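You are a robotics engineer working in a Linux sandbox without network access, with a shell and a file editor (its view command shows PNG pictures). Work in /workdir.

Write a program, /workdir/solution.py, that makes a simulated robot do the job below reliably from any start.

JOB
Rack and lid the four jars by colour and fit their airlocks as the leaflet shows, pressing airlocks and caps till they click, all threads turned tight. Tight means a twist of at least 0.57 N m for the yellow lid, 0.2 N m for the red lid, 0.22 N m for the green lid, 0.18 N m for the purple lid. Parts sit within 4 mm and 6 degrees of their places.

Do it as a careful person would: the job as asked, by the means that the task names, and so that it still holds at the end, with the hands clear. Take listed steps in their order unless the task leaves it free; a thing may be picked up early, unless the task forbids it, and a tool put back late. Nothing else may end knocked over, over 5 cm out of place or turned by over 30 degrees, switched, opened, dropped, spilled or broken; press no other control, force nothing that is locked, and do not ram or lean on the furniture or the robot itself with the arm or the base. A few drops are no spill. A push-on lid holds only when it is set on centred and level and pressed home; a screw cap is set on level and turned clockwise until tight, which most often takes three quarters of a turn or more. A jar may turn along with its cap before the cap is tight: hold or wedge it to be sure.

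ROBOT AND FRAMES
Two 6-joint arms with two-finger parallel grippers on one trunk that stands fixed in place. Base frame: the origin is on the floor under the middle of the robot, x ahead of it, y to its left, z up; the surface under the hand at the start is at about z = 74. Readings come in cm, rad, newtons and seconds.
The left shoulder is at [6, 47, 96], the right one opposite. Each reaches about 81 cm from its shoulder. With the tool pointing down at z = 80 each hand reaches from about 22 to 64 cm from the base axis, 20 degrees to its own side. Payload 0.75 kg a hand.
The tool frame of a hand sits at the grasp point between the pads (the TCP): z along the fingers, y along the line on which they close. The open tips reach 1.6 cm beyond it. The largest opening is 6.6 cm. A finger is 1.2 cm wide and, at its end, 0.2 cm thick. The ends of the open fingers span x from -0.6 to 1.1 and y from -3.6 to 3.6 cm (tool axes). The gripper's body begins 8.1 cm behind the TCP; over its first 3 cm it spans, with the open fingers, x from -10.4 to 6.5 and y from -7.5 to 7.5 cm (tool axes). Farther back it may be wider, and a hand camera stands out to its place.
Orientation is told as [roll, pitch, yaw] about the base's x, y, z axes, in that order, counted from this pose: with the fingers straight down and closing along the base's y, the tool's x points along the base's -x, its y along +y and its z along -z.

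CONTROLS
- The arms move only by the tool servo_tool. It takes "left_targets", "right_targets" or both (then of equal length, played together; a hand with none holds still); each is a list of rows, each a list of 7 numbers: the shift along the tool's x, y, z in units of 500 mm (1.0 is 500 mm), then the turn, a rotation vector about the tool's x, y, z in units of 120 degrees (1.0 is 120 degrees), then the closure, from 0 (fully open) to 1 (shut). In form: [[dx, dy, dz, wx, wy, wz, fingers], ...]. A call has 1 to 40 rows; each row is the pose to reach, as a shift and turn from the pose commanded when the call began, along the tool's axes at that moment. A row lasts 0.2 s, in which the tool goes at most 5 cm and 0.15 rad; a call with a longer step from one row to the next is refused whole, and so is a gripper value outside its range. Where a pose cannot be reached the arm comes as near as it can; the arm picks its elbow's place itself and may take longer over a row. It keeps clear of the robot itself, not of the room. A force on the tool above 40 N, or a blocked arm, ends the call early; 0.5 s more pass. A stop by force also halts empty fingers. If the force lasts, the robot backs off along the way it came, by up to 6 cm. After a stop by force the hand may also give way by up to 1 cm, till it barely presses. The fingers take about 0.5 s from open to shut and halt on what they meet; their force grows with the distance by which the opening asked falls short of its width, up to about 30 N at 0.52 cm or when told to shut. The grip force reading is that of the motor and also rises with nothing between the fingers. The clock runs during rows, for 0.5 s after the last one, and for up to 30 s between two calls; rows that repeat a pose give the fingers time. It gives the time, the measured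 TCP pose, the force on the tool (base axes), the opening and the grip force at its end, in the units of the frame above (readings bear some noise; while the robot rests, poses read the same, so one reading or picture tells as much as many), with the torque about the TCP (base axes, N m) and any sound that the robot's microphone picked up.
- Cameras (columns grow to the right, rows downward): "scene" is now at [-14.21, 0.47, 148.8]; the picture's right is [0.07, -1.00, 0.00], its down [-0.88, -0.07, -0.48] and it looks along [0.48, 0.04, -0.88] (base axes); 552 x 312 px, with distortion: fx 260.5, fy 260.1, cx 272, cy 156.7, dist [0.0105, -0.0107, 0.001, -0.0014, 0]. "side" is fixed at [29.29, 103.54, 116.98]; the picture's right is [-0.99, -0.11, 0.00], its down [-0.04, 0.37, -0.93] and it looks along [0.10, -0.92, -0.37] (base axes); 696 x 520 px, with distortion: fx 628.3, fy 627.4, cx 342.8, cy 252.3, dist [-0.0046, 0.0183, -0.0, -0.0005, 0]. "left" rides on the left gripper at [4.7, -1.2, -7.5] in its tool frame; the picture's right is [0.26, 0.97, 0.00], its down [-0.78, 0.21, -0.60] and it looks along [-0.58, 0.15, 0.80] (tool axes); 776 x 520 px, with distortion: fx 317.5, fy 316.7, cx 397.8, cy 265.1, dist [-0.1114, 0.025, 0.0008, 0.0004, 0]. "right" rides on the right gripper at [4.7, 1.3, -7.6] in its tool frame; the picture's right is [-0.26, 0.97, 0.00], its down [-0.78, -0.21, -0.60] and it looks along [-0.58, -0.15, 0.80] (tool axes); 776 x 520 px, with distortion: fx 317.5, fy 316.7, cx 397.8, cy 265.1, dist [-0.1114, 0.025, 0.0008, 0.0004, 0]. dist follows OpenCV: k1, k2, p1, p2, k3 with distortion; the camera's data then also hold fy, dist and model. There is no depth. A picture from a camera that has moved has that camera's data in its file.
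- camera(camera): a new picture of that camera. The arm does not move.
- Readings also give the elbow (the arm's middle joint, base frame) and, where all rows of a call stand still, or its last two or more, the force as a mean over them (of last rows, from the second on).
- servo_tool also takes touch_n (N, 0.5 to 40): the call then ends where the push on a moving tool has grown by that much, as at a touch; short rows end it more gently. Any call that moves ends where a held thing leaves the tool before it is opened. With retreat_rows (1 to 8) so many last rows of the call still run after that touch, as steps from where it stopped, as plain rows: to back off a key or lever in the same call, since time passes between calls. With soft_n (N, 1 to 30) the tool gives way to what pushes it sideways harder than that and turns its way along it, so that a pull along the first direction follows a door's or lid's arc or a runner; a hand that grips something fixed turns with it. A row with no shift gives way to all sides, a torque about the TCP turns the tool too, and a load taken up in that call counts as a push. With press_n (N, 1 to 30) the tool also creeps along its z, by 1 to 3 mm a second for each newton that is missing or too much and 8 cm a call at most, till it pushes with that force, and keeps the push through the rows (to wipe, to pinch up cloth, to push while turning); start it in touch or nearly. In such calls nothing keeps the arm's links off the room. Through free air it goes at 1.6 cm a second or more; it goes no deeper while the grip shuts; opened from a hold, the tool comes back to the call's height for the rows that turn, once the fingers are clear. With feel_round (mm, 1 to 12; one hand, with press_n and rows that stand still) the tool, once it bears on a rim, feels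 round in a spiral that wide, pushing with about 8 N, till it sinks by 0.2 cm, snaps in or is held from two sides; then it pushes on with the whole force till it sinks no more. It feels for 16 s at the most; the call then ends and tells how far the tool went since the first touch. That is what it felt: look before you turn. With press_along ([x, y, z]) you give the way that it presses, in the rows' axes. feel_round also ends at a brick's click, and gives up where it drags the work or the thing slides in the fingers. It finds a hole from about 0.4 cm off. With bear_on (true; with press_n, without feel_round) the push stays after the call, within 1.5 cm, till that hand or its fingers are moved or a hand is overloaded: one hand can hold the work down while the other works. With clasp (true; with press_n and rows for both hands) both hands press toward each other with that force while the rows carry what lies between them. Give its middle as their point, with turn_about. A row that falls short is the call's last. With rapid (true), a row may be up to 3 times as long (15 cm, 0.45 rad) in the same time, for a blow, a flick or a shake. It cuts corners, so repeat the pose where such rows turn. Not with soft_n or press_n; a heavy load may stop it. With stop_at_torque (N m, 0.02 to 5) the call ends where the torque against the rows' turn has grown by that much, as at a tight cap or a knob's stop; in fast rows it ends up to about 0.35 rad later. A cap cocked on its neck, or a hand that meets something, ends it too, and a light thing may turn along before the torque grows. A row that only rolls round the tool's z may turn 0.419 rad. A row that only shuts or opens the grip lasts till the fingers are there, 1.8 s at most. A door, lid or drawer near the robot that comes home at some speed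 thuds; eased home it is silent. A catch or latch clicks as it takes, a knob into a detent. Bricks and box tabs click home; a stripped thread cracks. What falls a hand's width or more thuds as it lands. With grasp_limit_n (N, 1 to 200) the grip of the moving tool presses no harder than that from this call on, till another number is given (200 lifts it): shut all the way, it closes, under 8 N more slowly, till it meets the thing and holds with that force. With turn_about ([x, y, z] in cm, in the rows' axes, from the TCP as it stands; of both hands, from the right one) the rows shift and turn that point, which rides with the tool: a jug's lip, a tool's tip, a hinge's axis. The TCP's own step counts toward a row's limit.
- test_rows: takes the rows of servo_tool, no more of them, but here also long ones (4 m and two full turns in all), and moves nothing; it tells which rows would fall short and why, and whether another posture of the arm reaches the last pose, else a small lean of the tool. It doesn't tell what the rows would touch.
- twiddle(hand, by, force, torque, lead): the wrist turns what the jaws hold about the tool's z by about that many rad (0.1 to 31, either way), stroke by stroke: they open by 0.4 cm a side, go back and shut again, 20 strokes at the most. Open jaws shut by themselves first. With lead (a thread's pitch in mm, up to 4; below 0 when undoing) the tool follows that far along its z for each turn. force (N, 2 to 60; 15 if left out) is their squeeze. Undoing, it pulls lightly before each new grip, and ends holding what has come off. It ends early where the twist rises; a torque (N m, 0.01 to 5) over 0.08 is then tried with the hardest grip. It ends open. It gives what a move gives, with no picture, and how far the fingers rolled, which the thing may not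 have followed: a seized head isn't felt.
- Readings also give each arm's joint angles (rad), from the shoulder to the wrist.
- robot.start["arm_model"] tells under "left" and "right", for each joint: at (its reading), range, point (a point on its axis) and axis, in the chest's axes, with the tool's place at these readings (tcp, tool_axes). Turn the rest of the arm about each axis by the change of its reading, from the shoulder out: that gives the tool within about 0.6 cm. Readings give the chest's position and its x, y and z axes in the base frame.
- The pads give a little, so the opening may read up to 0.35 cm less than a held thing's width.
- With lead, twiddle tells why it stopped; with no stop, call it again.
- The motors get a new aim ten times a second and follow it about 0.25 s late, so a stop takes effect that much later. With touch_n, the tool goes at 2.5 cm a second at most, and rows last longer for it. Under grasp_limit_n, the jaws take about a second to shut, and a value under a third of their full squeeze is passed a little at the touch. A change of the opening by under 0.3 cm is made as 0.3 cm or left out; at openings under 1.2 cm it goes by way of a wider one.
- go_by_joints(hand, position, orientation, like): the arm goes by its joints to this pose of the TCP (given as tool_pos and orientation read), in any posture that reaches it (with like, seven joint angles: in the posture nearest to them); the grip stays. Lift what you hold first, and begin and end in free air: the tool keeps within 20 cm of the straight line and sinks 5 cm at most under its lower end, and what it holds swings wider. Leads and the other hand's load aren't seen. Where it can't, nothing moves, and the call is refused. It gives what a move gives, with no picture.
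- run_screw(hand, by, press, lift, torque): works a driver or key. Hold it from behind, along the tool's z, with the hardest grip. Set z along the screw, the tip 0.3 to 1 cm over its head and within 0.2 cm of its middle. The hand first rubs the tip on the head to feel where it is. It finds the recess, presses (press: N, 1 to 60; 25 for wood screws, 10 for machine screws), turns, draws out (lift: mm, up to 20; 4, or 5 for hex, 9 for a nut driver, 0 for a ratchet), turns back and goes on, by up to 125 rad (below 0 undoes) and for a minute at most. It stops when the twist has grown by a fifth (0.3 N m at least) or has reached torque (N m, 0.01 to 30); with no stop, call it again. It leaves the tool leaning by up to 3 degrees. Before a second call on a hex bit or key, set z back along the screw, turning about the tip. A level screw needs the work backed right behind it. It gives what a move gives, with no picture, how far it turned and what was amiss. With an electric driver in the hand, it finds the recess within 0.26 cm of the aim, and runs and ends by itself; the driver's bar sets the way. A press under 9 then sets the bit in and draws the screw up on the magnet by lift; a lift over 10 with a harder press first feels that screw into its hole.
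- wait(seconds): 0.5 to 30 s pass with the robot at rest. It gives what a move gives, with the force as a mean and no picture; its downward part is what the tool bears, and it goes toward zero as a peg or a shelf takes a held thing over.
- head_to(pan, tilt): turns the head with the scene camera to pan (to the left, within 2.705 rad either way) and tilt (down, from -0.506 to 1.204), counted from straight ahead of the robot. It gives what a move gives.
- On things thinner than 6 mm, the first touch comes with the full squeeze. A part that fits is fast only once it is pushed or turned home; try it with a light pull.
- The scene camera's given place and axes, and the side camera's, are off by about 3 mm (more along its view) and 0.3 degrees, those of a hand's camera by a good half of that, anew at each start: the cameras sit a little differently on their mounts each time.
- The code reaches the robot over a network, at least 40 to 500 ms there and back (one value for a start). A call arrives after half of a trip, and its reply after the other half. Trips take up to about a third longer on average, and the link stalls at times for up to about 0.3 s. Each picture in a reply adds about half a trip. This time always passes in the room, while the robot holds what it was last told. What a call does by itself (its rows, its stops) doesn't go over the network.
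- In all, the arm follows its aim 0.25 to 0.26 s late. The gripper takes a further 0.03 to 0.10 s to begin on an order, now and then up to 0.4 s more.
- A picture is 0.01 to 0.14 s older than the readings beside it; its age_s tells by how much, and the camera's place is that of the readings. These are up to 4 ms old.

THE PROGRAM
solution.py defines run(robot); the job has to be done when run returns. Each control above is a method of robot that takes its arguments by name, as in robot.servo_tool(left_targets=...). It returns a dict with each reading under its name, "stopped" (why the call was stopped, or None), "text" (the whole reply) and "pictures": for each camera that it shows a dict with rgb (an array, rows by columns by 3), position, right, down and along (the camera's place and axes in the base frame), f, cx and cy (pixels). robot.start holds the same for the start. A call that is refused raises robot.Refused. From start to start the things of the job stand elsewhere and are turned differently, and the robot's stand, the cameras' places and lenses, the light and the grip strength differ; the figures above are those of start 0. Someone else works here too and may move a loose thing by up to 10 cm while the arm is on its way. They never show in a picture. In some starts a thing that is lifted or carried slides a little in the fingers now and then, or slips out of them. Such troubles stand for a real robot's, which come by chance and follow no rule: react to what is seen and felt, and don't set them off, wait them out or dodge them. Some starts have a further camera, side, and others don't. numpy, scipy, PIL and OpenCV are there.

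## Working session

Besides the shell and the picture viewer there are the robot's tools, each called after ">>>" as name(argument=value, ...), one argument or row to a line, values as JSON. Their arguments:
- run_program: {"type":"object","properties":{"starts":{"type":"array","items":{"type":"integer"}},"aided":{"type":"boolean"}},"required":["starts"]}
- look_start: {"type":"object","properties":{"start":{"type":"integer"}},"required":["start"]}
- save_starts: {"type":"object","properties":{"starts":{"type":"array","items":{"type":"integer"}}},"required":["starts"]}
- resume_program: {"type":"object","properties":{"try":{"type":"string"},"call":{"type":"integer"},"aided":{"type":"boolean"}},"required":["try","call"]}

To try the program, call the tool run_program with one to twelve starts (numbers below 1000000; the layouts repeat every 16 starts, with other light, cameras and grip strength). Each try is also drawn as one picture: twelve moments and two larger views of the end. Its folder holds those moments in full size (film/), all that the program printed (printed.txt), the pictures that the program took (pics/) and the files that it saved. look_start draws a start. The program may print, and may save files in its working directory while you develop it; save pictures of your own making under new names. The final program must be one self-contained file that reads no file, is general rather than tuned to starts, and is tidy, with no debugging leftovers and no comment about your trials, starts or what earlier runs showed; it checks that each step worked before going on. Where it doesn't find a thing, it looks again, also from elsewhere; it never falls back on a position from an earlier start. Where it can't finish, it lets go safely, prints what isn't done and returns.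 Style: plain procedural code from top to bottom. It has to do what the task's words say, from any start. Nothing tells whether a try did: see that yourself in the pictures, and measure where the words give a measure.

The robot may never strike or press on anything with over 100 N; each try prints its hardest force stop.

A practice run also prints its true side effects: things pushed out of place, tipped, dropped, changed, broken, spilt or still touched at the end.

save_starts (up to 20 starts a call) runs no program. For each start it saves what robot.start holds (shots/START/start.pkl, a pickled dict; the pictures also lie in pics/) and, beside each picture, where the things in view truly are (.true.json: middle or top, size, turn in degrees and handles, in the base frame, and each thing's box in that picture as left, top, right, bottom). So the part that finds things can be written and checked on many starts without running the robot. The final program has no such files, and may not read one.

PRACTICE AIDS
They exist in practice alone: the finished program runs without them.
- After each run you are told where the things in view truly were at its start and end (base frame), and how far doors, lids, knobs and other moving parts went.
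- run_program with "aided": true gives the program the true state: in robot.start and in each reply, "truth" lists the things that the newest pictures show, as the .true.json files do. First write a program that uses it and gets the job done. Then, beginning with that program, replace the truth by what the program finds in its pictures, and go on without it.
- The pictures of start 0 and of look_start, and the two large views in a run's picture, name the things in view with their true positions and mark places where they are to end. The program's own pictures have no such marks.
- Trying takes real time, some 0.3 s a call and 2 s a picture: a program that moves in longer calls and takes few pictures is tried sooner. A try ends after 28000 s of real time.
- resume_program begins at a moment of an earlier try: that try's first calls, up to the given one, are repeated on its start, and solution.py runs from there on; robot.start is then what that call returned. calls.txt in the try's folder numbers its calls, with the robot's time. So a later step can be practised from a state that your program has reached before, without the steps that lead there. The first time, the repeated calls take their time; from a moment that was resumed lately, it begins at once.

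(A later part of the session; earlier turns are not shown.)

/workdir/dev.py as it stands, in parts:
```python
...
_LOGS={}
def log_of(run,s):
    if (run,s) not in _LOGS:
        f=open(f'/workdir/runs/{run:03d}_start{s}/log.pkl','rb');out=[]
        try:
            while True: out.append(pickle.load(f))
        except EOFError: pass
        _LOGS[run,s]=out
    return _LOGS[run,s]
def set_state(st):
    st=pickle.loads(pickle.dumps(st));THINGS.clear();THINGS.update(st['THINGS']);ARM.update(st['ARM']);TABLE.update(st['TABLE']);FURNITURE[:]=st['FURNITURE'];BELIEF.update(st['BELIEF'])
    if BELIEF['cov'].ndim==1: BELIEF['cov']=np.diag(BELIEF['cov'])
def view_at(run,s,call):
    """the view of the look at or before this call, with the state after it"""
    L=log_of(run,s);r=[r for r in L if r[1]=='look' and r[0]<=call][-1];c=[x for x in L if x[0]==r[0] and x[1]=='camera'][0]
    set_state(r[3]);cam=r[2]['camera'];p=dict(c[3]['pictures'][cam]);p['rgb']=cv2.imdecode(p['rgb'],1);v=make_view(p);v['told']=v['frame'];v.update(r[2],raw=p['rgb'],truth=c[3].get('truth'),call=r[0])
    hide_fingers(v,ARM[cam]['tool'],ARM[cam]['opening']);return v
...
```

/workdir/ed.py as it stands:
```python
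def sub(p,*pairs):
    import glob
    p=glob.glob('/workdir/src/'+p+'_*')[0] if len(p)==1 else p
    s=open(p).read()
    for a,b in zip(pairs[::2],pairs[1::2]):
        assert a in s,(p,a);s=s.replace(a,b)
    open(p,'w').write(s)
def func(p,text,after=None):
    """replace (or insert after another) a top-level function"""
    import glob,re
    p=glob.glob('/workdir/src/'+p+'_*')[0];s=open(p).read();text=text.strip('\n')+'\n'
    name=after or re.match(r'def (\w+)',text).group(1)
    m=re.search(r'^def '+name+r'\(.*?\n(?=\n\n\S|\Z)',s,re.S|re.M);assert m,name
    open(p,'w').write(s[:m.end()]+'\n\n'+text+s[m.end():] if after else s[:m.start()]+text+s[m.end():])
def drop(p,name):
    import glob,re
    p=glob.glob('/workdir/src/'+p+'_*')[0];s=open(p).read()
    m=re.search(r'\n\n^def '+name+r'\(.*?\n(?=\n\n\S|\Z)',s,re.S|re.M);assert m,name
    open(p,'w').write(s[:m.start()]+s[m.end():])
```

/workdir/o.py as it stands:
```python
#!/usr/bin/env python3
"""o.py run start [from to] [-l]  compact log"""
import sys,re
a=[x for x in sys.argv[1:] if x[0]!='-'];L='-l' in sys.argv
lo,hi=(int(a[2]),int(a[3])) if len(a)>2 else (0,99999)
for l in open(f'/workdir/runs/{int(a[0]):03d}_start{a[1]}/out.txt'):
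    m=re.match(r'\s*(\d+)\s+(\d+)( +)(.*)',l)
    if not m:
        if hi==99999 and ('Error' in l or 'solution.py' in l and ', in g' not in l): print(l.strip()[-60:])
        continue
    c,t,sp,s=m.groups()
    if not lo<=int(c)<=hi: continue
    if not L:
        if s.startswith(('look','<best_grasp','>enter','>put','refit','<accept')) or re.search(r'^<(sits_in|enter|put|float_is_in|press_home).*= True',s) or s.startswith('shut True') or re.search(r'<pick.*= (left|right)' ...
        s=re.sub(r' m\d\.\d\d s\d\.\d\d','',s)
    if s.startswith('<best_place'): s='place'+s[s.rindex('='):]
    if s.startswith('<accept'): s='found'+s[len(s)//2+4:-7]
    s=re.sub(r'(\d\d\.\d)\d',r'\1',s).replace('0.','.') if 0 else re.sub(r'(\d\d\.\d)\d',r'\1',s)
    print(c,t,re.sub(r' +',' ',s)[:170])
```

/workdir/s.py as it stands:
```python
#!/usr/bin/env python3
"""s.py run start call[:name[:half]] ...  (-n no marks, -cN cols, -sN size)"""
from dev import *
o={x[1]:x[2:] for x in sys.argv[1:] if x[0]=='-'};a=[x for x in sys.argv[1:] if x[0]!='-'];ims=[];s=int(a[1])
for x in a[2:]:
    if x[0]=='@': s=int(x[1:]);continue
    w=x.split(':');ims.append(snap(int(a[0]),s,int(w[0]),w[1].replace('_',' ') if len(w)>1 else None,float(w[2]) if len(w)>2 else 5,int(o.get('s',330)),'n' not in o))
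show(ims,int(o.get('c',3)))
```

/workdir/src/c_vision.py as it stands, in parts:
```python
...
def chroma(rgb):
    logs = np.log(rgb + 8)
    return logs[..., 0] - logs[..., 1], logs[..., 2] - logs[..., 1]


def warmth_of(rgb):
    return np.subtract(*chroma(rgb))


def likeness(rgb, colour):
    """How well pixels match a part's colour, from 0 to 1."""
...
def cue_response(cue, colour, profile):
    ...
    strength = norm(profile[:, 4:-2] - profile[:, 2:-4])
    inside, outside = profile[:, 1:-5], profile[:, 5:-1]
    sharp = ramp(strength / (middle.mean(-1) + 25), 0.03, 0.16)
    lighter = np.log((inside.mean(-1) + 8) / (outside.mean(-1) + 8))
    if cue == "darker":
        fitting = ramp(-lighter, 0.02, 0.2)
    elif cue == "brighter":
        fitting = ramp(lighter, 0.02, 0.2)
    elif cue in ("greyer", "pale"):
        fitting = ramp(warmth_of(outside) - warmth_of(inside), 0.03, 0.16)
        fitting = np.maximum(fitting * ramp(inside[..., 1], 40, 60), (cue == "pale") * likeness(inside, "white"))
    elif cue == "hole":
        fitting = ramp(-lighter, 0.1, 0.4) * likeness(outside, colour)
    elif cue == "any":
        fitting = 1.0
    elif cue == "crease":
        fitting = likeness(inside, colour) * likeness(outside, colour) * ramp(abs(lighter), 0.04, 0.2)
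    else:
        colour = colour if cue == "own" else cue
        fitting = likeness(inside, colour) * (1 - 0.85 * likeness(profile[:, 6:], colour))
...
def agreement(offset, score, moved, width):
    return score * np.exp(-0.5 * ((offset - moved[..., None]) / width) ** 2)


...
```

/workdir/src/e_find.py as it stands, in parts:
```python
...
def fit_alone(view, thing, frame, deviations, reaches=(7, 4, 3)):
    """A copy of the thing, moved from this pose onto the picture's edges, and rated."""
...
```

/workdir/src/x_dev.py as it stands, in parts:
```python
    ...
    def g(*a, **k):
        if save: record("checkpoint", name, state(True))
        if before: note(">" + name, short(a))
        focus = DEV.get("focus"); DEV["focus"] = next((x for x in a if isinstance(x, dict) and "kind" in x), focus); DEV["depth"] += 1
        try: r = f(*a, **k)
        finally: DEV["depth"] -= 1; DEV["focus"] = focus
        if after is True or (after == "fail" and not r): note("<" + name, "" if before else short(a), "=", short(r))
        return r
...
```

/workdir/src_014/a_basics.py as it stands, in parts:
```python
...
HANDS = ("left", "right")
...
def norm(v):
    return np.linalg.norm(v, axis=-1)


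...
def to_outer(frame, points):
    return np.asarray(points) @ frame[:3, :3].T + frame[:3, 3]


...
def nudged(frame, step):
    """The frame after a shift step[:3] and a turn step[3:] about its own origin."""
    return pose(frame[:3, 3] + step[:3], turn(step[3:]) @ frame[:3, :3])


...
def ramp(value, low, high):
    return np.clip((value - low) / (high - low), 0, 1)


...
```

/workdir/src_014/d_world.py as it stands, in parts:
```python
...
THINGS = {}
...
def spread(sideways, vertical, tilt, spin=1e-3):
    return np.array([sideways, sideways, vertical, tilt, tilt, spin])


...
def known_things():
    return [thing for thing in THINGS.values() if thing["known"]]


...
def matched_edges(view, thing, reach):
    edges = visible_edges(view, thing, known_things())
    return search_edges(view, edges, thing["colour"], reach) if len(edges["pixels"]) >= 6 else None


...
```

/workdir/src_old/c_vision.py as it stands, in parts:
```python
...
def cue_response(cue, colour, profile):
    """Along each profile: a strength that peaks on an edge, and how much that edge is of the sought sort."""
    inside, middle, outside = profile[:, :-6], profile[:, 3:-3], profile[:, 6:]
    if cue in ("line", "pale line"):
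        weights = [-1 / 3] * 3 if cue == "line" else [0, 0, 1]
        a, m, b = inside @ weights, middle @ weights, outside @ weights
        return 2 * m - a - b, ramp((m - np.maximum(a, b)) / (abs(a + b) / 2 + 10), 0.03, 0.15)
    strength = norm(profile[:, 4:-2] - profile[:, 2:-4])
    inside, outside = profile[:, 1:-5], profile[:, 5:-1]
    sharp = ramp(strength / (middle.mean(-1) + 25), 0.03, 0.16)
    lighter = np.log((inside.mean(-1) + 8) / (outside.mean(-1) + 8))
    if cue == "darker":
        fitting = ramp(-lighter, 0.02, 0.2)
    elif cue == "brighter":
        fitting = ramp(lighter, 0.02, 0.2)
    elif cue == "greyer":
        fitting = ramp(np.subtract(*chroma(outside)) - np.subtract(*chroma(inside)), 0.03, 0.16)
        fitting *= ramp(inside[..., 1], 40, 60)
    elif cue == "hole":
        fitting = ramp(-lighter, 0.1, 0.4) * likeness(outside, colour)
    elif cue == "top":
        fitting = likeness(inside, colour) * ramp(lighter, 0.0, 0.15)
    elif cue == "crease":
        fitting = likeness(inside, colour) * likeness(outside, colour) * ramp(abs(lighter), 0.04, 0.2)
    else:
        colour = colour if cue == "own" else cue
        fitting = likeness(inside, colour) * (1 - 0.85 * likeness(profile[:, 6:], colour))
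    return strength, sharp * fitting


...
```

>>> run_program(
  starts=[1,2,3,6,8,10,11,13,14,15],
  aided=true,
)

```text
start 1: the program ran to its end; ended at 1578 s after 903 calls; force stops 0; side effects: none; picture: runs/015_start1/film.png
truly, at the start (base frame, cm): jar rack middle [49.1, 3.3, 75.8], turned -91.0 degrees; yellow banded jar middle [53.4, 27.2, 80.5], turned -90.0 degrees; blue float middle [43.1, -28.5, 76.7], turned -56.0 degrees; red banded jar middle [52.2, 46.3, 80.5], turned 17.0 degrees; blue float middle [38.8, -26.6, 76.7], turned 90.0 degrees; green banded jar middle [43.5, 44.1, 80.5], turned -107.0 degrees; blue float middle [46.9, -35.7, 76.7], turned -72.0 degrees; purple banded jar middle [65.8, 37.5, 76.7], turned -92.0 degrees; blue float middle [42.7, -39.2, 76.7], turned -23.0 degrees; yellow lid middle [41.2, 35.5, 75.9], turned -25.0 degrees; clear airlock middle [53.1, -22.3, 79.8], turned -90.0 degrees; white dust cap middle [39.7, -20.6, 75.6], turned 127.0 degrees; red lid middle [44.6, 27.2, 75.9], turned -90.0 degrees; clear airlock middle [53.1, -28.1, 79.8], turned -90.0 degrees; white dust cap middle [31.1, -28.7, 75.4], turned -160.0 degrees; green lid middle [35.8, 27.2, 75.9], turned -90.0 degrees
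truly, at the end (base frame, cm): jar rack middle [48.8, 3.1, 75.8], turned -91.0 degrees; yellow banded jar middle [49.4, 16.5, 80.5], turned -116.0 degrees; blue float middle [49.1, 7.2, 90.2], turned -86.0 degrees; red banded jar middle [49.2, 7.4, 80.5], turned -40.0 degrees; blue float middle [48.9, -10.8, 90.2], turned 30.0 degrees; green banded jar middle [49.2, -1.6, 80.5], turned 166.0 degrees; blue float middle [49.3, 16.8, 90.2], turned -70.0 degrees; purple banded jar middle [49.1, -10.6, 80.5], turned -118.0 degrees; blue float middle [49.0, -1.5, 90.2], turned -31.0 degrees; yellow lid middle [49.4, 16.5, 85.7], turned -69.0 degrees; clear airlock middle [49.4, 16.5, 88.7], turned -1.0 degrees; white dust cap middle [49.2, -1.6, 92.9], turned 7.0 degrees; red lid middle [49.2, 7.4, 85.7], turned -117.0 degrees; clear airlock middle [49.2, 7.4, 88.7], turned -13.0 degrees; white dust cap middle [49.4, 16.5, 92.9], turned 68.0 degrees; green lid middle [49.2, -1.6, 85.7], turned -100.0 degrees

start 2: the program ran to its end; ended at 2160 s after 1070 calls; force stops 0; side effects: none; picture: runs/015_start2/film.png
truly, at the start (base frame, cm): jar rack middle [50.4, 6.6, 75.8], turned -96.0 degrees; yellow banded jar middle [57.9, 33.9, 80.5], turned -87.0 degrees; blue float middle [53.2, -22.6, 76.7], turned -91.0 degrees; red banded jar middle [62.5, 56.0, 79.5], turned 50.0 degrees; blue float middle [46.3, -21.9, 76.7], turned 114.0 degrees; green banded jar middle [48.1, 48.9, 80.5], turned -87.0 degrees; blue float middle [38.8, -28.6, 76.7], turned 44.0 degrees; purple banded jar middle [59.9, 44.1, 80.5], turned -26.0 degrees; blue float middle [56.4, -39.0, 75.7], turned 124.0 degrees; yellow lid middle [39.0, 42.9, 75.9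], turned 20.0 degrees; clear airlock middle [58.1, -17.3, 79.8], turned -90.0 degrees; white dust cap middle [44.1, -17.3, 75.6], turned -90.0 degrees; red lid middle [49.1, 33.3, 75.9], turned -87.0 degrees; clear airlock middle [62.3, -23.5, 76.6], turned 176.0 degrees; white dust cap middle [39.6, -23.1, 75.6], turned -90.0 degrees; green lid middle [40.3, 32.8, 75.9], turned -87.0 degrees
truly, at the end (base frame, cm): jar rack middle [49.8, 7.0, 75.8], turned -96.0 degrees; yellow banded jar middle [51.9, 20.3, 80.5], turned -101.0 degrees; blue float middle [50.7, 11.2, 90.2], turned -6.0 degrees; red banded jar middle [50.8, 11.4, 80.5], turned -58.0 degrees; blue float middle [46.1, -22.0, 76.7], turned 114.0 degrees; green banded jar middle [49.8, 2.5, 80.5], turned -108.0 degrees; blue float middle [52.0, 20.6, 90.2], turned 159.0 degrees; purple banded jar middle [48.9, -6.5, 80.5], turned 143.0 degrees; blue float middle [49.8, 2.7, 90.2], turned 112.0 degrees; yellow lid middle [51.9, 20.3, 85.7], turned -150.0 degrees; clear airlock middle [50.8, 11.4, 88.7], turned -20.0 degrees; white dust cap middle [49.8, 2.5, 92.9], turned -128.0 degrees; red lid middle [50.8, 11.4, 85.7], turned -115.0 degrees; clear airlock middle [107.6, -24.3, 75.6], turned 180.0 degrees; white dust cap middle [39.4, -23.2, 75.6], turned -90.0 degrees; green lid middle [49.8, 2.5, 85.7], turned -47.0 degrees
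Not done: the purple jar, from its step 'airlock' on.

start 3: the program ran to its end; ended at 1457 s after 850 calls; force stops 0; side effects: none; picture: runs/015_start3/film.png
truly, at the start (base frame, cm): jar rack middle [47.4, 2.8, 75.8], turned -87.0 degrees; yellow banded jar middle [53.0, 27.4, 80.5], turned -92.0 degrees; blue float middle [48.6, -34.9, 76.7], turned -92.0 degrees; red banded jar middle [61.4, 45.0, 79.5], turned 164.0 degrees; blue float middle [39.0, -27.5, 76.7], turned 158.0 degrees; green banded jar middle [43.8, 44.1, 80.5], turned -140.0 degrees; blue float middle [46.8, -24.1, 76.7], turned 39.0 degrees; purple banded jar middle [53.2, 35.2, 80.5], turned -92.0 degrees; blue float middle [52.6, -45.1, 75.1], turned -179.0 degrees; yellow lid middle [34.1, 35.6, 75.9], turned -101.0 degrees; clear airlock middle [53.1, -22.3, 79.8], turned -90.0 degrees; white dust cap middle [39.1, -22.3, 75.6], turned -90.0 degrees; red lid middle [44.0, 33.1, 75.9], turned 70.0 degrees; clear airlock middle [53.1, -28.1, 79.8], turned -90.0 degrees; white dust cap middle [30.9, -25.4, 75.3], turned 47.0 degrees; green lid middle [35.4, 28.0, 75.9], turned -92.0 degrees
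truly, at the end (base frame, cm): jar rack middle [46.9, 2.2, 75.8], turned -88.0 degrees; yellow banded jar middle [46.9, 15.7, 80.5], turned -111.0 degrees; blue float middle [47.8, -2.1, 90.2], turned 167.0 degrees; red banded jar middle [47.4, 6.8, 80.5], turned 113.0 degrees; blue float middle [47.2, 6.7, 90.2], turned -109.0 degrees; green banded jar middle [47.8, -2.3, 80.5], turned 178.0 degrees; blue float middle [46.7, 15.9, 90.2], turned -124.0 degrees; purple banded jar middle [48.0, -11.3, 80.5], turned -71.0 degrees; blue float middle [48.1, -11.0, 90.2], turned 82.0 degrees; yellow lid middle [46.9, 15.7, 85.7], turned -170.0 degrees; clear airlock middle [46.9, 15.7, 88.7], turned 3.0 degrees; white dust cap middle [47.8, -2.3, 92.9], turned -132.0 degrees; red lid middle [47.4, 6.8, 85.7], turned -88.0 degrees; clear airlock middle [47.8, -2.3, 88.7], turned -13.0 degrees; white dust cap middle [47.4, 6.8, 92.9], turned -73.0 degrees; green lid middle [47.8, -2.3, 85.7], turned -71.0 degrees

start 6: the program ran to its end; ended at 1859 s after 873 calls; force stops 0; side effects: none; picture: runs/015_start6/film.png
truly, at the start (base frame, cm): jar rack middle [45.9, -2.5, 75.8], turned -89.0 degrees; yellow banded jar middle [53.4, 22.2, 80.5], turned -90.0 degrees; blue float middle [45.7, -26.0, 76.7], turned 67.0 degrees; red banded jar middle [52.8, 40.6, 80.5], turned 173.0 degrees; blue float middle [29.7, -36.4, 75.1], turned -91.0 degrees; green banded jar middle [44.6, 37.8, 80.5], turned -90.0 degrees; blue float middle [36.6, -34.0, 76.7], turned 176.0 degrees; purple banded jar middle [53.4, 30.0, 80.5], turned -90.0 degrees; blue float middle [45.5, -41.5, 76.7], turned -60.0 degrees; yellow lid middle [32.5, 30.5, 75.9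], turned -53.0 degrees; clear airlock middle [53.1, -27.3, 79.8], turned -90.0 degrees; white dust cap middle [39.1, -27.3, 75.6], turned -90.0 degrees; red lid middle [44.6, 22.2, 75.9], turned -90.0 degrees; clear airlock middle [53.1, -33.1, 79.8], turned -90.0 degrees; white dust cap middle [31.8, -29.7, 75.6], turned 7.0 degrees; green lid middle [35.8, 22.2, 75.9], turned -90.0 degrees
truly, at the end (base frame, cm): jar rack middle [45.5, -1.7, 75.8], turned -88.0 degrees; yellow banded jar middle [45.8, 11.9, 80.5], turned -126.0 degrees; blue float middle [45.6, 11.6, 90.2], turned -179.0 degrees; red banded jar middle [46.0, 2.7, 80.5], turned 177.0 degrees; blue float middle [46.6, -15.1, 90.2], turned 61.0 degrees; green banded jar middle [46.2, -6.3, 80.5], turned -177.0 degrees; blue float middle [46.2, -6.5, 90.2], turned -59.0 degrees; purple banded jar middle [46.6, -15.4, 80.5], turned -86.0 degrees; blue float middle [45.9, 2.7, 90.2], turned -74.0 degrees; yellow lid middle [45.8, 11.9, 85.7], turned 85.0 degrees; clear airlock middle [45.8, 11.9, 88.7], turned 1.0 degrees; white dust cap middle [46.0, 2.7, 92.9], turned -134.0 degrees; red lid middle [46.0, 2.7, 85.7], turned -116.0 degrees; clear airlock middle [46.0, 2.7, 88.7], turned -88.0 degrees; white dust cap middle [46.6, -15.4, 92.9], turned 100.0 degrees; green lid middle [46.2, -6.3, 85.7], turned -130.0 degrees

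start 8: the program ran to its end; ended at 1617 s after 961 calls; force stops 1, the hardest at 40 N; side effects: none; picture: runs/015_start8/film.png
truly, at the start (base frame, cm): jar rack middle [49.6, 12.0, 75.8], turned -90.0 degrees; yellow banded jar middle [53.4, 37.2, 80.5], turned -90.0 degrees; blue float middle [47.6, -24.8, 76.7], turned 76.0 degrees; red banded jar middle [67.4, 52.3, 76.8], turned -89.0 degrees; blue float middle [47.1, -14.3, 76.7], turned -132.0 degrees; green banded jar middle [44.5, 48.2, 80.5], turned -89.0 degrees; blue float middle [32.5, -11.3, 76.7], turned -157.0 degrees; purple banded jar middle [53.4, 45.0, 80.5], turned -90.0 degrees; blue float middle [41.7, -31.0, 76.7], turned 153.0 degrees; yellow lid middle [35.8, 45.0, 75.9], turned -90.0 degrees; clear airlock middle [53.1, -12.3, 79.8], turned -90.0 degrees; white dust cap middle [40.9, -12.4, 75.6], turned 125.0 degrees; red lid middle [44.6, 37.2, 75.9], turned -90.0 degrees; clear airlock middle [53.1, -18.1, 79.8], turned -90.0 degrees; white dust cap middle [34.6, -18.1, 75.6], turned -90.0 degrees; green lid middle [35.8, 37.2, 75.9], turned -90.0 degrees
truly, at the end (base frame, cm): jar rack middle [49.0, 12.1, 75.8], turned -90.0 degrees; yellow banded jar middle [49.4, 25.7, 80.5], turned -161.0 degrees; blue float middle [49.7, 7.8, 90.2], turned 42.0 degrees; red banded jar middle [49.5, 16.5, 80.5], turned -168.0 degrees; blue float middle [49.3, 16.3, 90.2], turned -43.0 degrees; green banded jar middle [49.6, 7.6, 80.5], turned 176.0 degrees; blue float middle [49.7, -1.4, 90.2], turned 142.0 degrees; purple banded jar middle [49.6, -1.4, 80.5], turned -63.0 degrees; blue float middle [49.3, 25.9, 90.2], turned 30.0 degrees; yellow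 lid middle [49.4, 25.7, 85.7], turned 23.0 degrees; clear airlock middle [49.4, 25.7, 88.7], turned -88.0 degrees; white dust cap middle [49.6, 7.6, 92.9], turned 50.0 degrees; red lid middle [49.5, 16.5, 85.7], turned -177.0 degrees; clear airlock middle [49.5, 16.5, 88.7], turned -1.0 degrees; white dust cap middle [49.4, 25.7, 92.9], turned -120.0 degrees; green lid middle [49.6, 7.6, 85.7], turned -164.0 degrees

start 10: the program ran to its end; ended at 1627 s after 861 calls; force stops 0; side effects: none; picture: runs/015_start10/film.png
truly, at the start (base frame, cm): jar rack middle [39.9, 7.3, 75.8], turned -76.0 degrees; yellow banded jar middle [48.4, 32.2, 80.5], turned -90.0 degrees; blue float middle [40.1, -17.3, 76.7], turned -90.0 degrees; red banded jar middle [51.7, 48.2, 80.5], turned -80.0 degrees; blue float middle [32.6, -15.2, 76.7], turned 27.0 degrees; green banded jar middle [39.6, 47.8, 80.5], turned -90.0 degrees; blue float middle [27.0, -27.9, 76.7], turned 99.0 degrees; purple banded jar middle [48.4, 40.0, 80.5], turned -90.0 degrees; blue float middle [44.1, -37.0, 76.7], turned 50.0 degrees; yellow lid middle [30.8, 40.0, 75.9], turned -90.0 degrees; clear airlock middle [48.1, -17.3, 79.8], turned -90.0 degrees; white dust cap middle [35.0, -20.8, 75.6], turned 83.0 degrees; red lid middle [39.9, 38.3, 75.9], turned 40.0 degrees; clear airlock middle [51.9, -23.6, 76.6], turned 173.0 degrees; white dust cap middle [29.6, -23.1, 75.6], turned -90.0 degrees; green lid middle [31.0, 33.3, 75.9], turned -92.0 degrees
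truly, at the end (base frame, cm): jar rack middle [39.1, 7.6, 75.8], turned -76.0 degrees; yellow banded jar middle [36.3, 20.6, 80.5], turned -87.0 degrees; blue float middle [36.1, 20.4, 90.2], turned -124.0 degrees; red banded jar middle [38.5, 12.1, 80.5], turned -109.0 degrees; blue float middle [38.5, 12.1, 90.2], turned -3.0 degrees; green banded jar middle [40.9, 3.2, 80.5], turned 87.0 degrees; blue float middle [40.8, 3.4, 90.2], turned 44.0 degrees; purple banded jar middle [42.9, -5.3, 80.5], turned -40.0 degrees; blue float middle [42.7, -5.1, 90.2], turned -91.0 degrees; yellow lid middle [36.3, 20.6, 85.7], turned -60.0 degrees; clear airlock middle [38.5, 12.1, 88.7], turned -1.0 degrees; white dust cap middle [38.5, 12.1, 92.9], turned -96.0 degrees; red lid middle [38.5, 12.1, 85.7], turned 174.0 degrees; clear airlock middle [42.9, -5.3, 88.7], turned -126.0 degrees; white dust cap middle [42.9, -5.3, 92.9], turned 39.0 degrees; green lid middle [40.9, 3.2, 85.7], turned 177.0 degrees

start 11: the program ran to its end; ended at 1577 s after 908 calls; force stops 0; side effects: none; picture: runs/015_start11/film.png
truly, at the start (base frame, cm): jar rack middle [40.6, 8.3, 75.8], turned -88.0 degrees; yellow banded jar middle [48.4, 32.2, 80.5], turned -90.0 degrees; blue float middle [41.4, -16.2, 76.7], turned 32.0 degrees; red banded jar middle [61.4, 52.5, 76.8], turned -68.0 degrees; blue float middle [41.5, -28.4, 76.7], turned -134.0 degrees; green banded jar middle [39.6, 41.8, 80.5], turned -2.0 degrees; blue float middle [24.8, -29.2, 75.1], turned -87.0 degrees; purple banded jar middle [48.4, 40.0, 80.5], turned -90.0 degrees; blue float middle [54.1, -37.7, 75.7], turned -163.0 degrees; yellow lid middle [30.8, 40.0, 75.9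], turned -90.0 degrees; clear airlock middle [48.1, -17.3, 79.8], turned -90.0 degrees; white dust cap middle [34.1, -17.3, 75.6], turned -90.0 degrees; red lid middle [39.8, 33.9, 75.9], turned 41.0 degrees; clear airlock middle [48.1, -23.1, 79.8], turned -90.0 degrees; white dust cap middle [29.6, -23.1, 75.6], turned -90.0 degrees; green lid middle [30.8, 32.2, 75.9], turned -90.0 degrees
truly, at the end (base frame, cm): jar rack middle [39.9, 8.2, 75.8], turned -88.0 degrees; yellow banded jar middle [40.1, 21.7, 80.5], turned -97.0 degrees; blue float middle [40.3, 12.7, 90.2], turned -13.0 degrees; red banded jar middle [40.3, 12.7, 80.5], turned -67.0 degrees; blue float middle [40.8, 3.8, 90.2], turned -161.0 degrees; green banded jar middle [40.6, 3.7, 80.5], turned -132.0 degrees; blue float middle [41.0, -5.5, 90.2], turned 77.0 degrees; purple banded jar middle [40.9, -5.4, 80.5], turned -90.0 degrees; blue float middle [39.9, 21.6, 90.2], turned -48.0 degrees; yellow lid middle [40.1, 21.7, 85.7], turned -72.0 degrees; clear airlock middle [40.1, 21.7, 88.7], turned -61.0 degrees; white dust cap middle [40.9, -5.4, 92.9], turned -137.0 degrees; red lid middle [40.3, 12.7, 85.7], turned 45.0 degrees; clear airlock middle [40.3, 12.7, 88.7], turned 1.0 degrees; white dust cap middle [40.6, 3.7, 92.9], turned 52.0 degrees; green lid middle [40.6, 3.7, 85.7], turned -178.0 degrees

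start 13: the program ran to its end; ended at 1760 s after 1049 calls; force stops 0; side effects: none; picture: runs/015_start13/film.png
truly, at the start (base frame, cm): jar rack middle [48.6, 2.5, 75.8], turned -90.0 degrees; yellow banded jar middle [52.8, 27.3, 80.5], turned -90.0 degrees; blue float middle [41.6, -28.3, 76.7], turned 90.0 degrees; red banded jar middle [52.1, 46.3, 80.5], turned 103.0 degrees; blue float middle [32.4, -34.9, 76.7], turned 85.0 degrees; green banded jar middle [43.8, 45.9, 80.5], turned -86.0 degrees; blue float middle [45.1, -33.9, 76.7], turned -90.0 degrees; purple banded jar middle [52.8, 35.1, 80.5], turned -90.0 degrees; blue float middle [46.8, -40.8, 76.7], turned 25.0 degrees; yellow lid middle [34.1, 38.0, 75.9], turned 62.0 degrees; clear airlock middle [53.1, -22.3, 79.8], turned -90.0 degrees; white dust cap middle [39.1, -22.3, 75.6], turned -90.0 degrees; red lid middle [44.0, 29.9, 75.9], turned 140.0 degrees; clear airlock middle [53.1, -28.1, 79.8], turned -90.0 degrees; white dust cap middle [34.6, -28.1, 75.6], turned -90.0 degrees; green lid middle [33.2, 27.2, 75.9], turned 84.0 degrees
truly, at the end (base frame, cm): jar rack middle [48.1, 0.7, 75.8], turned -90.0 degrees; yellow banded jar middle [48.7, 14.2, 80.5], turned -116.0 degrees; blue float middle [48.9, 14.0, 90.2], turned 45.0 degrees; red banded jar middle [48.7, 5.3, 80.5], turned 46.0 degrees; blue float middle [48.9, -12.7, 90.2], turned -160.0 degrees; green banded jar middle [48.6, -3.7, 80.5], turned 180.0 degrees; blue float middle [48.6, 5.0, 90.2], turned 17.0 degrees; purple banded jar middle [48.7, -12.8, 80.5], turned -89.0 degrees; blue float middle [48.5, -3.8, 90.2], turned 12.0 degrees; yellow lid middle [48.7, 14.2, 85.7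], turned -12.0 degrees; clear airlock middle [48.7, 14.2, 88.7], turned 0.0 degrees; white dust cap middle [48.7, -12.8, 92.9], turned -100.0 degrees; red lid middle [48.7, 5.3, 85.7], turned -21.0 degrees; clear airlock middle [48.7, 5.3, 88.7], turned -90.0 degrees; white dust cap middle [48.6, -3.7, 92.9], turned 62.0 degrees; green lid middle [48.6, -3.7, 85.7], turned 80.0 degrees

start 14: the program ran to its end; ended at 1633 s after 923 calls; force stops 0; side effects: none; picture: runs/015_start14/film.png
truly, at the start (base frame, cm): jar rack middle [49.6, -3.0, 75.8], turned -90.0 degrees; yellow banded jar middle [53.4, 22.2, 80.5], turned -90.0 degrees; blue float middle [32.7, -26.1, 76.7], turned -83.0 degrees; red banded jar middle [57.3, 40.7, 80.5], turned -123.0 degrees; blue float middle [45.1, -33.1, 76.7], turned -90.0 degrees; green banded jar middle [42.0, 41.0, 80.5], turned 136.0 degrees; blue float middle [44.3, -40.1, 76.7], turned -75.0 degrees; purple banded jar middle [66.3, 25.7, 76.8], turned 94.0 degrees; blue float middle [53.8, -50.9, 75.1], turned 177.0 degrees; yellow lid middle [35.8, 30.0, 75.9], turned -90.0 degrees; clear airlock middle [53.1, -27.3, 79.8], turned -90.0 degrees; white dust cap middle [39.1, -27.3, 75.6], turned -90.0 degrees; red lid middle [45.1, 26.0, 75.9], turned -80.0 degrees; clear airlock middle [53.1, -33.1, 79.8], turned -90.0 degrees; white dust cap middle [37.3, -33.1, 75.6], turned -171.0 degrees; green lid middle [35.8, 22.2, 75.9], turned -90.0 degrees
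truly, at the end (base frame, cm): jar rack middle [49.0, -2.3, 75.8], turned -90.0 degrees; yellow banded jar middle [49.8, 11.1, 80.5], turned -129.0 degrees; blue float middle [49.7, -6.8, 90.2], turned -128.0 degrees; red banded jar middle [49.4, 2.4, 80.5], turned 75.0 degrees; blue float middle [49.7, 10.9, 90.2], turned -120.0 degrees; green banded jar middle [49.6, -6.9, 80.5], turned 139.0 degrees; blue float middle [49.3, 2.1, 90.2], turned -87.0 degrees; purple banded jar middle [49.4, -15.8, 80.5], turned -159.0 degrees; blue float middle [49.5, -15.6, 90.2], turned -152.0 degrees; yellow lid middle [49.8, 11.1, 85.7], turned -165.0 degrees; clear airlock middle [49.8, 11.1, 88.7], turned -1.0 degrees; white dust cap middle [49.8, 11.1, 92.9], turned 163.0 degrees; red lid middle [49.4, 2.4, 85.7], turned 27.0 degrees; clear airlock middle [49.4, 2.4, 88.7], turned -91.0 degrees; white dust cap middle [49.4, 2.4, 92.9], turned -64.0 degrees; green lid middle [49.6, -6.9, 85.7], turned -103.0 degrees

start 15: the program ran to its end; ended at 1892 s after 945 calls; force stops 0; side effects: none; picture: runs/015_start15/film.png
truly, at the start (base frame, cm): jar rack middle [45.8, 7.4, 75.8], turned -101.0 degrees; yellow banded jar middle [53.3, 33.9, 80.5], turned -87.0 degrees; blue float middle [47.0, -18.4, 76.7], turned -58.0 degrees; red banded jar middle [59.5, 48.8, 79.5], turned 1.0 degrees; blue float middle [29.9, -18.4, 75.1], turned -88.0 degrees; green banded jar middle [43.7, 49.0, 80.5], turned -87.0 degrees; blue float middle [39.4, -24.4, 76.7], turned 92.0 degrees; purple banded jar middle [52.9, 41.7, 80.5], turned -87.0 degrees; blue float middle [55.9, -33.0, 76.7], turned 179.0 degrees; yellow lid middle [35.3, 40.7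, 75.9], turned -87.0 degrees; clear airlock middle [53.1, -17.3, 79.8], turned -90.0 degrees; white dust cap middle [41.3, -15.5, 75.6], turned 169.0 degrees; red lid middle [44.5, 33.4, 75.9], turned -87.0 degrees; clear airlock middle [53.1, -23.1, 79.8], turned -90.0 degrees; white dust cap middle [34.6, -23.1, 75.6], turned -90.0 degrees; green lid middle [35.7, 32.9, 75.9], turned -87.0 degrees
truly, at the end (base frame, cm): jar rack middle [45.2, 7.3, 75.8], turned -102.0 degrees; yellow banded jar middle [48.7, 20.2, 80.5], turned -102.0 degrees; blue float middle [46.5, 11.2, 90.2], turned -100.0 degrees; red banded jar middle [46.6, 11.5, 80.5], turned -59.0 degrees; blue float middle [42.6, -6.1, 90.2], turned 176.0 degrees; green banded jar middle [44.7, 2.6, 80.5], turned -113.0 degrees; blue float middle [48.7, 20.2, 90.2], turned 27.0 degrees; purple banded jar middle [42.8, -6.1, 80.5], turned -114.0 degrees; blue float middle [44.7, 2.4, 90.2], turned -136.0 degrees; yellow lid middle [48.7, 20.2, 85.7], turned 45.0 degrees; clear airlock middle [48.7, 20.2, 88.7], turned -123.0 degrees; white dust cap middle [42.8, -6.1, 92.9], turned 65.0 degrees; red lid middle [46.6, 11.5, 85.7], turned -111.0 degrees; clear airlock middle [46.6, 11.5, 88.7], turned -28.0 degrees; white dust cap middle [44.7, 2.6, 92.9], turned -14.0 degrees; green lid middle [44.7, 2.6, 85.7], turned -36.0 degrees
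```

```bash
cd /workdir && ./an.py 15 | cut -c1-1000
```

```text
== 1: 25:lose purplejar; 143:via purplejar; 274:enter purplelid 17c; 330:tw4 0.85-0.87; 382:tw4 0.4-0.46; 440:tw9 0.54-0.63; 495:tw4 0.4-0.42; 614:via airlock3; 757:enter cap3 17c; 844:via cap2; 1578s END [None, None, None, None]
== 2: 14:lose float3; 53:!!!! stopped in row 6 (left hand): the hel; 53:follow ; 53:lose purplejar; 54:nopick; 92:!!!! stopped in row 6 (left hand): the hel; 92:follow ; 92:lose greenjar; 93:nopick; 135:enter redjar 18c; 305:tw9 0.79-0.87; 358:tw4 0.56-0.68; 416:tw7 0.44-0.5; 458:!!!! stopped in row 7 (right hand): the he; 458:follow ; 458:lose purplejar; 501:tw4 0.66-0.72; 532:enter airlock4 59c; 634:!!!! stopped in row 6 (right hand): the he; 634:follow ; 634:lose airlock2; 635:nopick; 736:search 225s False; 746:via airlock3; 854:search 224s False; 897:enter float4 20c; 1050:travel ; 2160s END [None, None, None, 'airlock']
== 3: 12:lose float2; 276:tw4 0.84-0.87; 333:tw7 0.86-0.86; 392:tw6 0.5-0.5; 444:tw4 0.61-0.81; 553:via airlock4; 679:shut ; 682:nopick; 727:enter cap4 17c; 830:travel ; 1457s END [None, None, None, None]
== 6: 12:lose float3; 163:enter purplelid 17c; 194:enter greenlid 17c; 299:tw9 0.83-0.87; 355:tw7 0.82-0.88; 413:tw7 0.61-0.67; 470:tw7 0.9-1.0; 498:enter airlock2 20c; 628:enter float1 20c; 712:via float3; 1859s END [None, None, None, None]
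== 8: 133:via redjar; 315:tw4 0.8-0.96; 369:tw6 0.74-0.84; 420:tw3 0.46-0.48; 477:tw5 0.46-0.53; 571:follow ; 582:reach_round airlock4; 585:nopick; 634:via airlock3; 682:via float3; 801:reach_round cap2; 804:nopick; 846:enter cap1 26c; 884:reach_round cap4; 887:nopick; 1617s END [None, None, None, None]
== 10: 59:lose purplejar; 59:reach_round purplejar; 62:nopick; 297:tw9 0.87-0.88; 350:tw5 0.43-0.44; 402:tw3 0.49-0.5; 459:tw4 0.39-0.39; 545:via airlock2; 592:via airlock3; 639:enter float1 19c; 841:travel ; 1626s END [None, None, None, None]
== 11: 66:enter purplejar 16c; 140:via redjar; 321:tw8 0.86-1.02; 376:tw6 0.41-0.43; 431:tw6 0.55-0.7; 487:tw6 0.69-0.69; 648:via float4; 749:via float3; 1577s END [None, None, None, None]
== 13: 12:lose float3; 23:lose purplelid; 157:enter purplelid 17c; 280:tw4 0.79-0.89; 334:tw6 0.4-0.45; 392:tw6 0.72-0.83; 448:tw8 0.76-0.77; 478:enter airlock1 20c; 544:reach_round airlock2; 547:nopick; 558:via airlock2; 579:enter airlock2 71c FAIL; 652:enter airlock2 20c; 715:via airlock4; 737:enter airlock4 20c; 877:via cap4; 888:lose cap4; 888:nopick; 901:via cap1; 949:enter cap3 17c; 1760s END [None, None, None, None]
== 14: 86:reach_round redjar; 89:nopick; 123:enter yellowjar 20c; 152:reach_round purplejar; 155:nopick; 165:via purplejar; 231:enter purplelid 17c; 262:enter greenlid 17c; 366:tw9 0.83-0.87; 420:tw5 0.89-1.04; 479:tw6 0.46-0.72; 535:tw6 0.42-0.45; 647:via airlock3; 1633s END [None, None, None, None]
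== 15: 275:tw9 0.81-0.85; 326:tw4 0.44-0.44; 382:tw6 0.46-0.61; 436:tw3 0.42-0.74; 553:enter airlock3 37c; 598:lose float4; 605:via airlock4; 647:via float1; 742:via float3; 785:via cap2; 836:enter cap4 17c; 870:enter cap3 17c; 1892s END [None, None, None, None]
```

```bash
cd /workdir && for s in 6 14; do grep -E "twist_felt|twist_tight" runs/015_start$s/out.txt | awk '{printf "%s ", $NF} /twist_tight/{print ""}'; done; cat t18.py; ./o.py 15 13 560 672 -l | grep -E "look|shut|place|bring" | sed 's/ rack m[0-9.]*//; s/airlock/a/g' | cut -c1-130 | head -24
```

```text
0.24 0.46 0.52 0.75 0.83 0.35 0.74 0.87 0.83 True 
0.27 0.39 0.38 0.37 0.34 0.82 0.88 True 
0.25 0.37 0.36 0.36 0.34 0.61 0.67 True 
0.26 0.33 0.26 0.39 0.32 0.90 1.00 True 
0.50 0.76 0.28 0.66 0.68 0.38 0.74 0.87 0.83 True 
0.30 0.41 0.30 1.04 0.89 True 
0.22 0.28 0.37 0.41 0.46 0.72 True 
0.31 0.34 0.28 0.38 0.42 0.45 True 
from dev import *
run,s,lo,hi=map(int,sys.argv[1:5]);name=sys.argv[5].replace('_',' ');par=sys.argv[6].replace('_',' ')
T=[]
for r in log_of(run,s):
    if r[1]=='look' and r[0]<=hi: set_state(r[3])
    if lo<=r[0]<=hi and r[1] in('servo_tool','look'):
        if r[1]=='servo_tool': take_reading(r[3]);T=r[3].get('truth',[])
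        t,p=THINGS[name],THINGS[par];m=mouth_of(seat_in(p,t['kind'],t['colour']));h=hand_holding(t) or 'left'
        off=THINGS['rack']['pose'][:3,3]-T[0]['centre'] if T else 0
        tr=lambda t:min(T,key=lambda x:norm(t['pose'][:3,3]-off-x['centre']))
        print(r[0],r[1][:4],len(r[2].get(h+'_targets',[])),t['pose'][:3,3]-m-SHAPES[t['kind']]['half']*UP,'F',ROBOT['reading'][h+'_ft_force'],*((np.array(tr(t)['centre'])-tr(p)['centre'],tr(t)['tilt'],tr(p)['tilt']) if T else ()))
560 974 look r a 2(48.8,0.01,78.2) t90 m0.75 s0.64 in(3.16,0.01,2.94)
562 976 look r a 2(48.8,0.11,76.9) t90 m0.70 s0.64 in(3.15,0.02,2.94)
566 981 look r a 2(48.7,0.34,75.6) t89 m0.78 s1.00
566 981 >bring a 2(48.7,0.34,75.6) t89 m0.78 s1.00 @green lid(32.7,-3.37,88.7) t0 
569 992 look l a 2(48.7,0.24,75.7) t90 m0.56 s1.00
571 994 look l a 2(48.7,0.21,75.7) t90 m0.74 s1.00
574 999 shut True 3.08 33.1
576 1001 look l a 2(48.5,0.36,78.9) t89 m0.68 s0.80 in(0.99,0.11,1.84)
576 1001 place= 2.23 @green lid(32.7,-3.37,88.7) t0 (32.1,-3.32,90.7)
579 1009 look l a 2(32.8,-3.27,93.9) t1 m0.44 s0.74 in(0.99,0.11,1.85)
581 1011 look l a 2(32.7,-3.41,92.7) t1 m0.48 s0.73 in(1.02,0.10,1.76)
583 1013 look l a 2(32.4,-3.44,92.2) t2 m0.52 s0.70 in(1.13,0.04,1.43)
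588 1020 look l a 2(32.2,-3.48,91.5) t5 m0.50 s0.62 in(1.27,-0.07,0.88)
591 1023 look l a 2(32.6,-3.42,92.4) t0 m0.33 s0.62 in(1.27,-0.07,0.88)
593 1025 look l a 2(32.7,-3.54,92.0) t0 m0.33 s0.62 in(1.27,-0.07,0.88)
598 1032 look l a 2(32.9,-3.70,91.6) t2 m0.38 s0.64 in(1.26,-0.03,0.96)
601 1034 look l a 2(32.7,-3.54,92.6) t0 m0.37 s0.64 in(1.25,-0.03,0.97)
603 1036 look l a 2(32.7,-3.43,92.0) t0 m0.30 s0.64 in(1.25,-0.03,0.97)
608 1043 look l a 2(33.1,-3.82,91.6) t1 m0.38 s0.68 in(1.23,-0.00,1.08)
611 1046 look l a 2(32.8,-3.53,92.1) t0 m0.33 s0.68 in(1.23,-0.00,1.08)
613 1048 look l a 2(32.7,-3.55,91.8) t0 m0.32 s0.68 in(1.23,-0.00,1.08)
617 1054 look l a 2(32.7,-3.33,89.4) t0 m0.20 s0.52 in(1.23,-0.00,1.08)
620 1058 look l a 2(32.8,-3.46,92.1) t0 m0.33 s0.68 in(1.23,-0.00,1.08)
622 1059 look l a 2(32.7,-3.39,91.6) t0 m0.32 s0.68 in(1.23,-0.00,1.08)
```

```bash
cd /workdir && ./s.py 15 13 583:airlock_2:7 594:airlock_2:7 @2 536:airlock_4:7 @15 557:airlock_3:7 -c4 -s300
```

```text
(no output)
```

View /workdir/v/a.png

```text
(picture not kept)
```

```bash
cd /workdir && cat > t31.py <<'E'
exec(open("dev.py").read())
# held upright airlocks near a lid: match, and spread of the tip over fits from perturbed starts
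import os
if not os.path.exists('v/held.pkl'):
    D=[]
    for s in (1,2,3,6,8,10,11,13,14,15):
        last=-99
        for r in [r for r in log_of(15,s) if r[1]=='look']:
            F=[t for t in r[3]['THINGS'].values() if t['kind']=='airlock' and t['on'] in HANDS and t['pose'][2,2]>.95 and 91.3<t['pose'][2,3]<92.3]
            if F and r[0]-last>18:
                last=r[0];v=view_at(15,s,r[0]);v['rgb']=v['rgb'].astype(np.float16);D.append((s,r[0],F[0]['name'],v,r[3]))
        _LOGS.clear()
    pickle.dump(D,open('v/held.pkl','wb'))
D=pickle.load(open('v/held.pkl','rb'));rng=np.random.default_rng(0);M=[];S=[];E=[];ims=[];per={}
for s,c,n,v,st in D:
    set_state(st);v['rgb']=v['rgb'].astype(np.float32);t=THINGS[n];lid=min((x for x in known_things() if x['kind']=='lid'),key=lambda x:norm(x['pose'][:3,3]-t['pose'][:3,3]))
    F=[fit_alone(v,t,nudged(t['pose'],rng.normal(size=6)*[.08,.08,.08,.02,.02,0]),spread(.3,.3,.08),(7,4,3,3)) for _ in range(6)]
    tips=np.array([to_outer(f['pose'],[0,0,-4.5]) for f in F]);b=max(F,key=lambda f:f['match'])
    M.append(b['match']);S.append(norm(tips[:,:2].std(0)))
    e=matched_edges(v,b,4);g=agreement(e['offset'],e['score'],np.zeros(len(e['pixels'])),2)
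    for k in set(e['number']): m=e['number']==k;per.setdefault(k,[]).append((g[m].max(1).mean(),(g[m]*e['offset'][m]).sum()/(g[m].sum()+1e-6)))
    T=[x for x in v['truth'] if 'airlock' in x['name'] and x['centre'][2]>91];L=[x for x in v['truth'] if x['name']==lid['name']]
    if T and L: E.append(b['pose'][:3,3]-lid['pose'][:3,3]-(np.array(T[0]['centre'])-L[0]['centre']))
print(len(D),'match',np.percentile(M,[5,25,50,75]),'tip spread',np.percentile(S,[50,75,90,100]));E=np.array(E);print(len(E),'err',E.mean(0),E.std(0),np.percentile(norm(E[:,:2]),[50,75,90]))
print({k:np.mean(x,0).round(2).tolist() for k,x in sorted(per.items())})
E
python3 t31.py; python3 - <<'E'
from ed import *
sub('c','''    elif cue in ("greyer", "pale"):
        fitting = ramp(warmth_of(outside) - warmth_of(inside), 0.03, 0.16)
        fitting = np.maximum(fitting * ramp(inside[..., 1], 40, 60), (cue == "pale") * likeness(inside, "white"))
''','''    elif cue == "greyer":
        own, around = (np.hypot(*chroma(side)) for side in (profile[:, :-6], profile[:, 6:]))
        fitting = np.maximum(ramp(around - own, 0.02, 0.11), 0.9 * ramp(-np.maximum(own, around), -0.4, -0.3))
        fitting = fitting * ramp(inside[..., 1], 30, 50)
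    elif cue == "pale":
        fitting = ramp(warmth_of(outside) - warmth_of(inside), 0.03, 0.16) * ramp(inside[..., 1], 40, 60)
        fitting = np.maximum(fitting, likeness(inside, "white"))
''')
E
python3 t31.py
```

```text
48 match [0.36 0.39 0.44 0.51] tip spread [0.01 0.03 0.07 0.13]
17 err [-0.03 -0.01  0.  ] [0.04 0.05 0.04] [0.06 0.1  0.12]
{np.int64(0): [0.98, 0.12], np.int64(1): [0.28, 0.18], np.int64(2): [0.55, 0.06], np.int64(3): [0.33, -0.37], np.int64(100): [0.33, -0.27], np.int64(101): [0.71, 0.16], np.int64(102): [0.49, -0.09]}
48 match [0.61 0.72 0.78 0.81] tip spread [0.01 0.05 0.08 0.13]
17 err [-0.02  0.01 -0.01] [0.04 0.04 0.04] [0.05 0.06 0.09]
{np.int64(0): [0.98, 0.17], np.int64(1): [0.74, -0.04], np.int64(2): [0.56, 0.09], np.int64(3): [0.89, -0.65], np.int64(100): [0.7, -0.05], np.int64(101): [0.74, 0.46], np.int64(102): [0.79, -0.18]}
```

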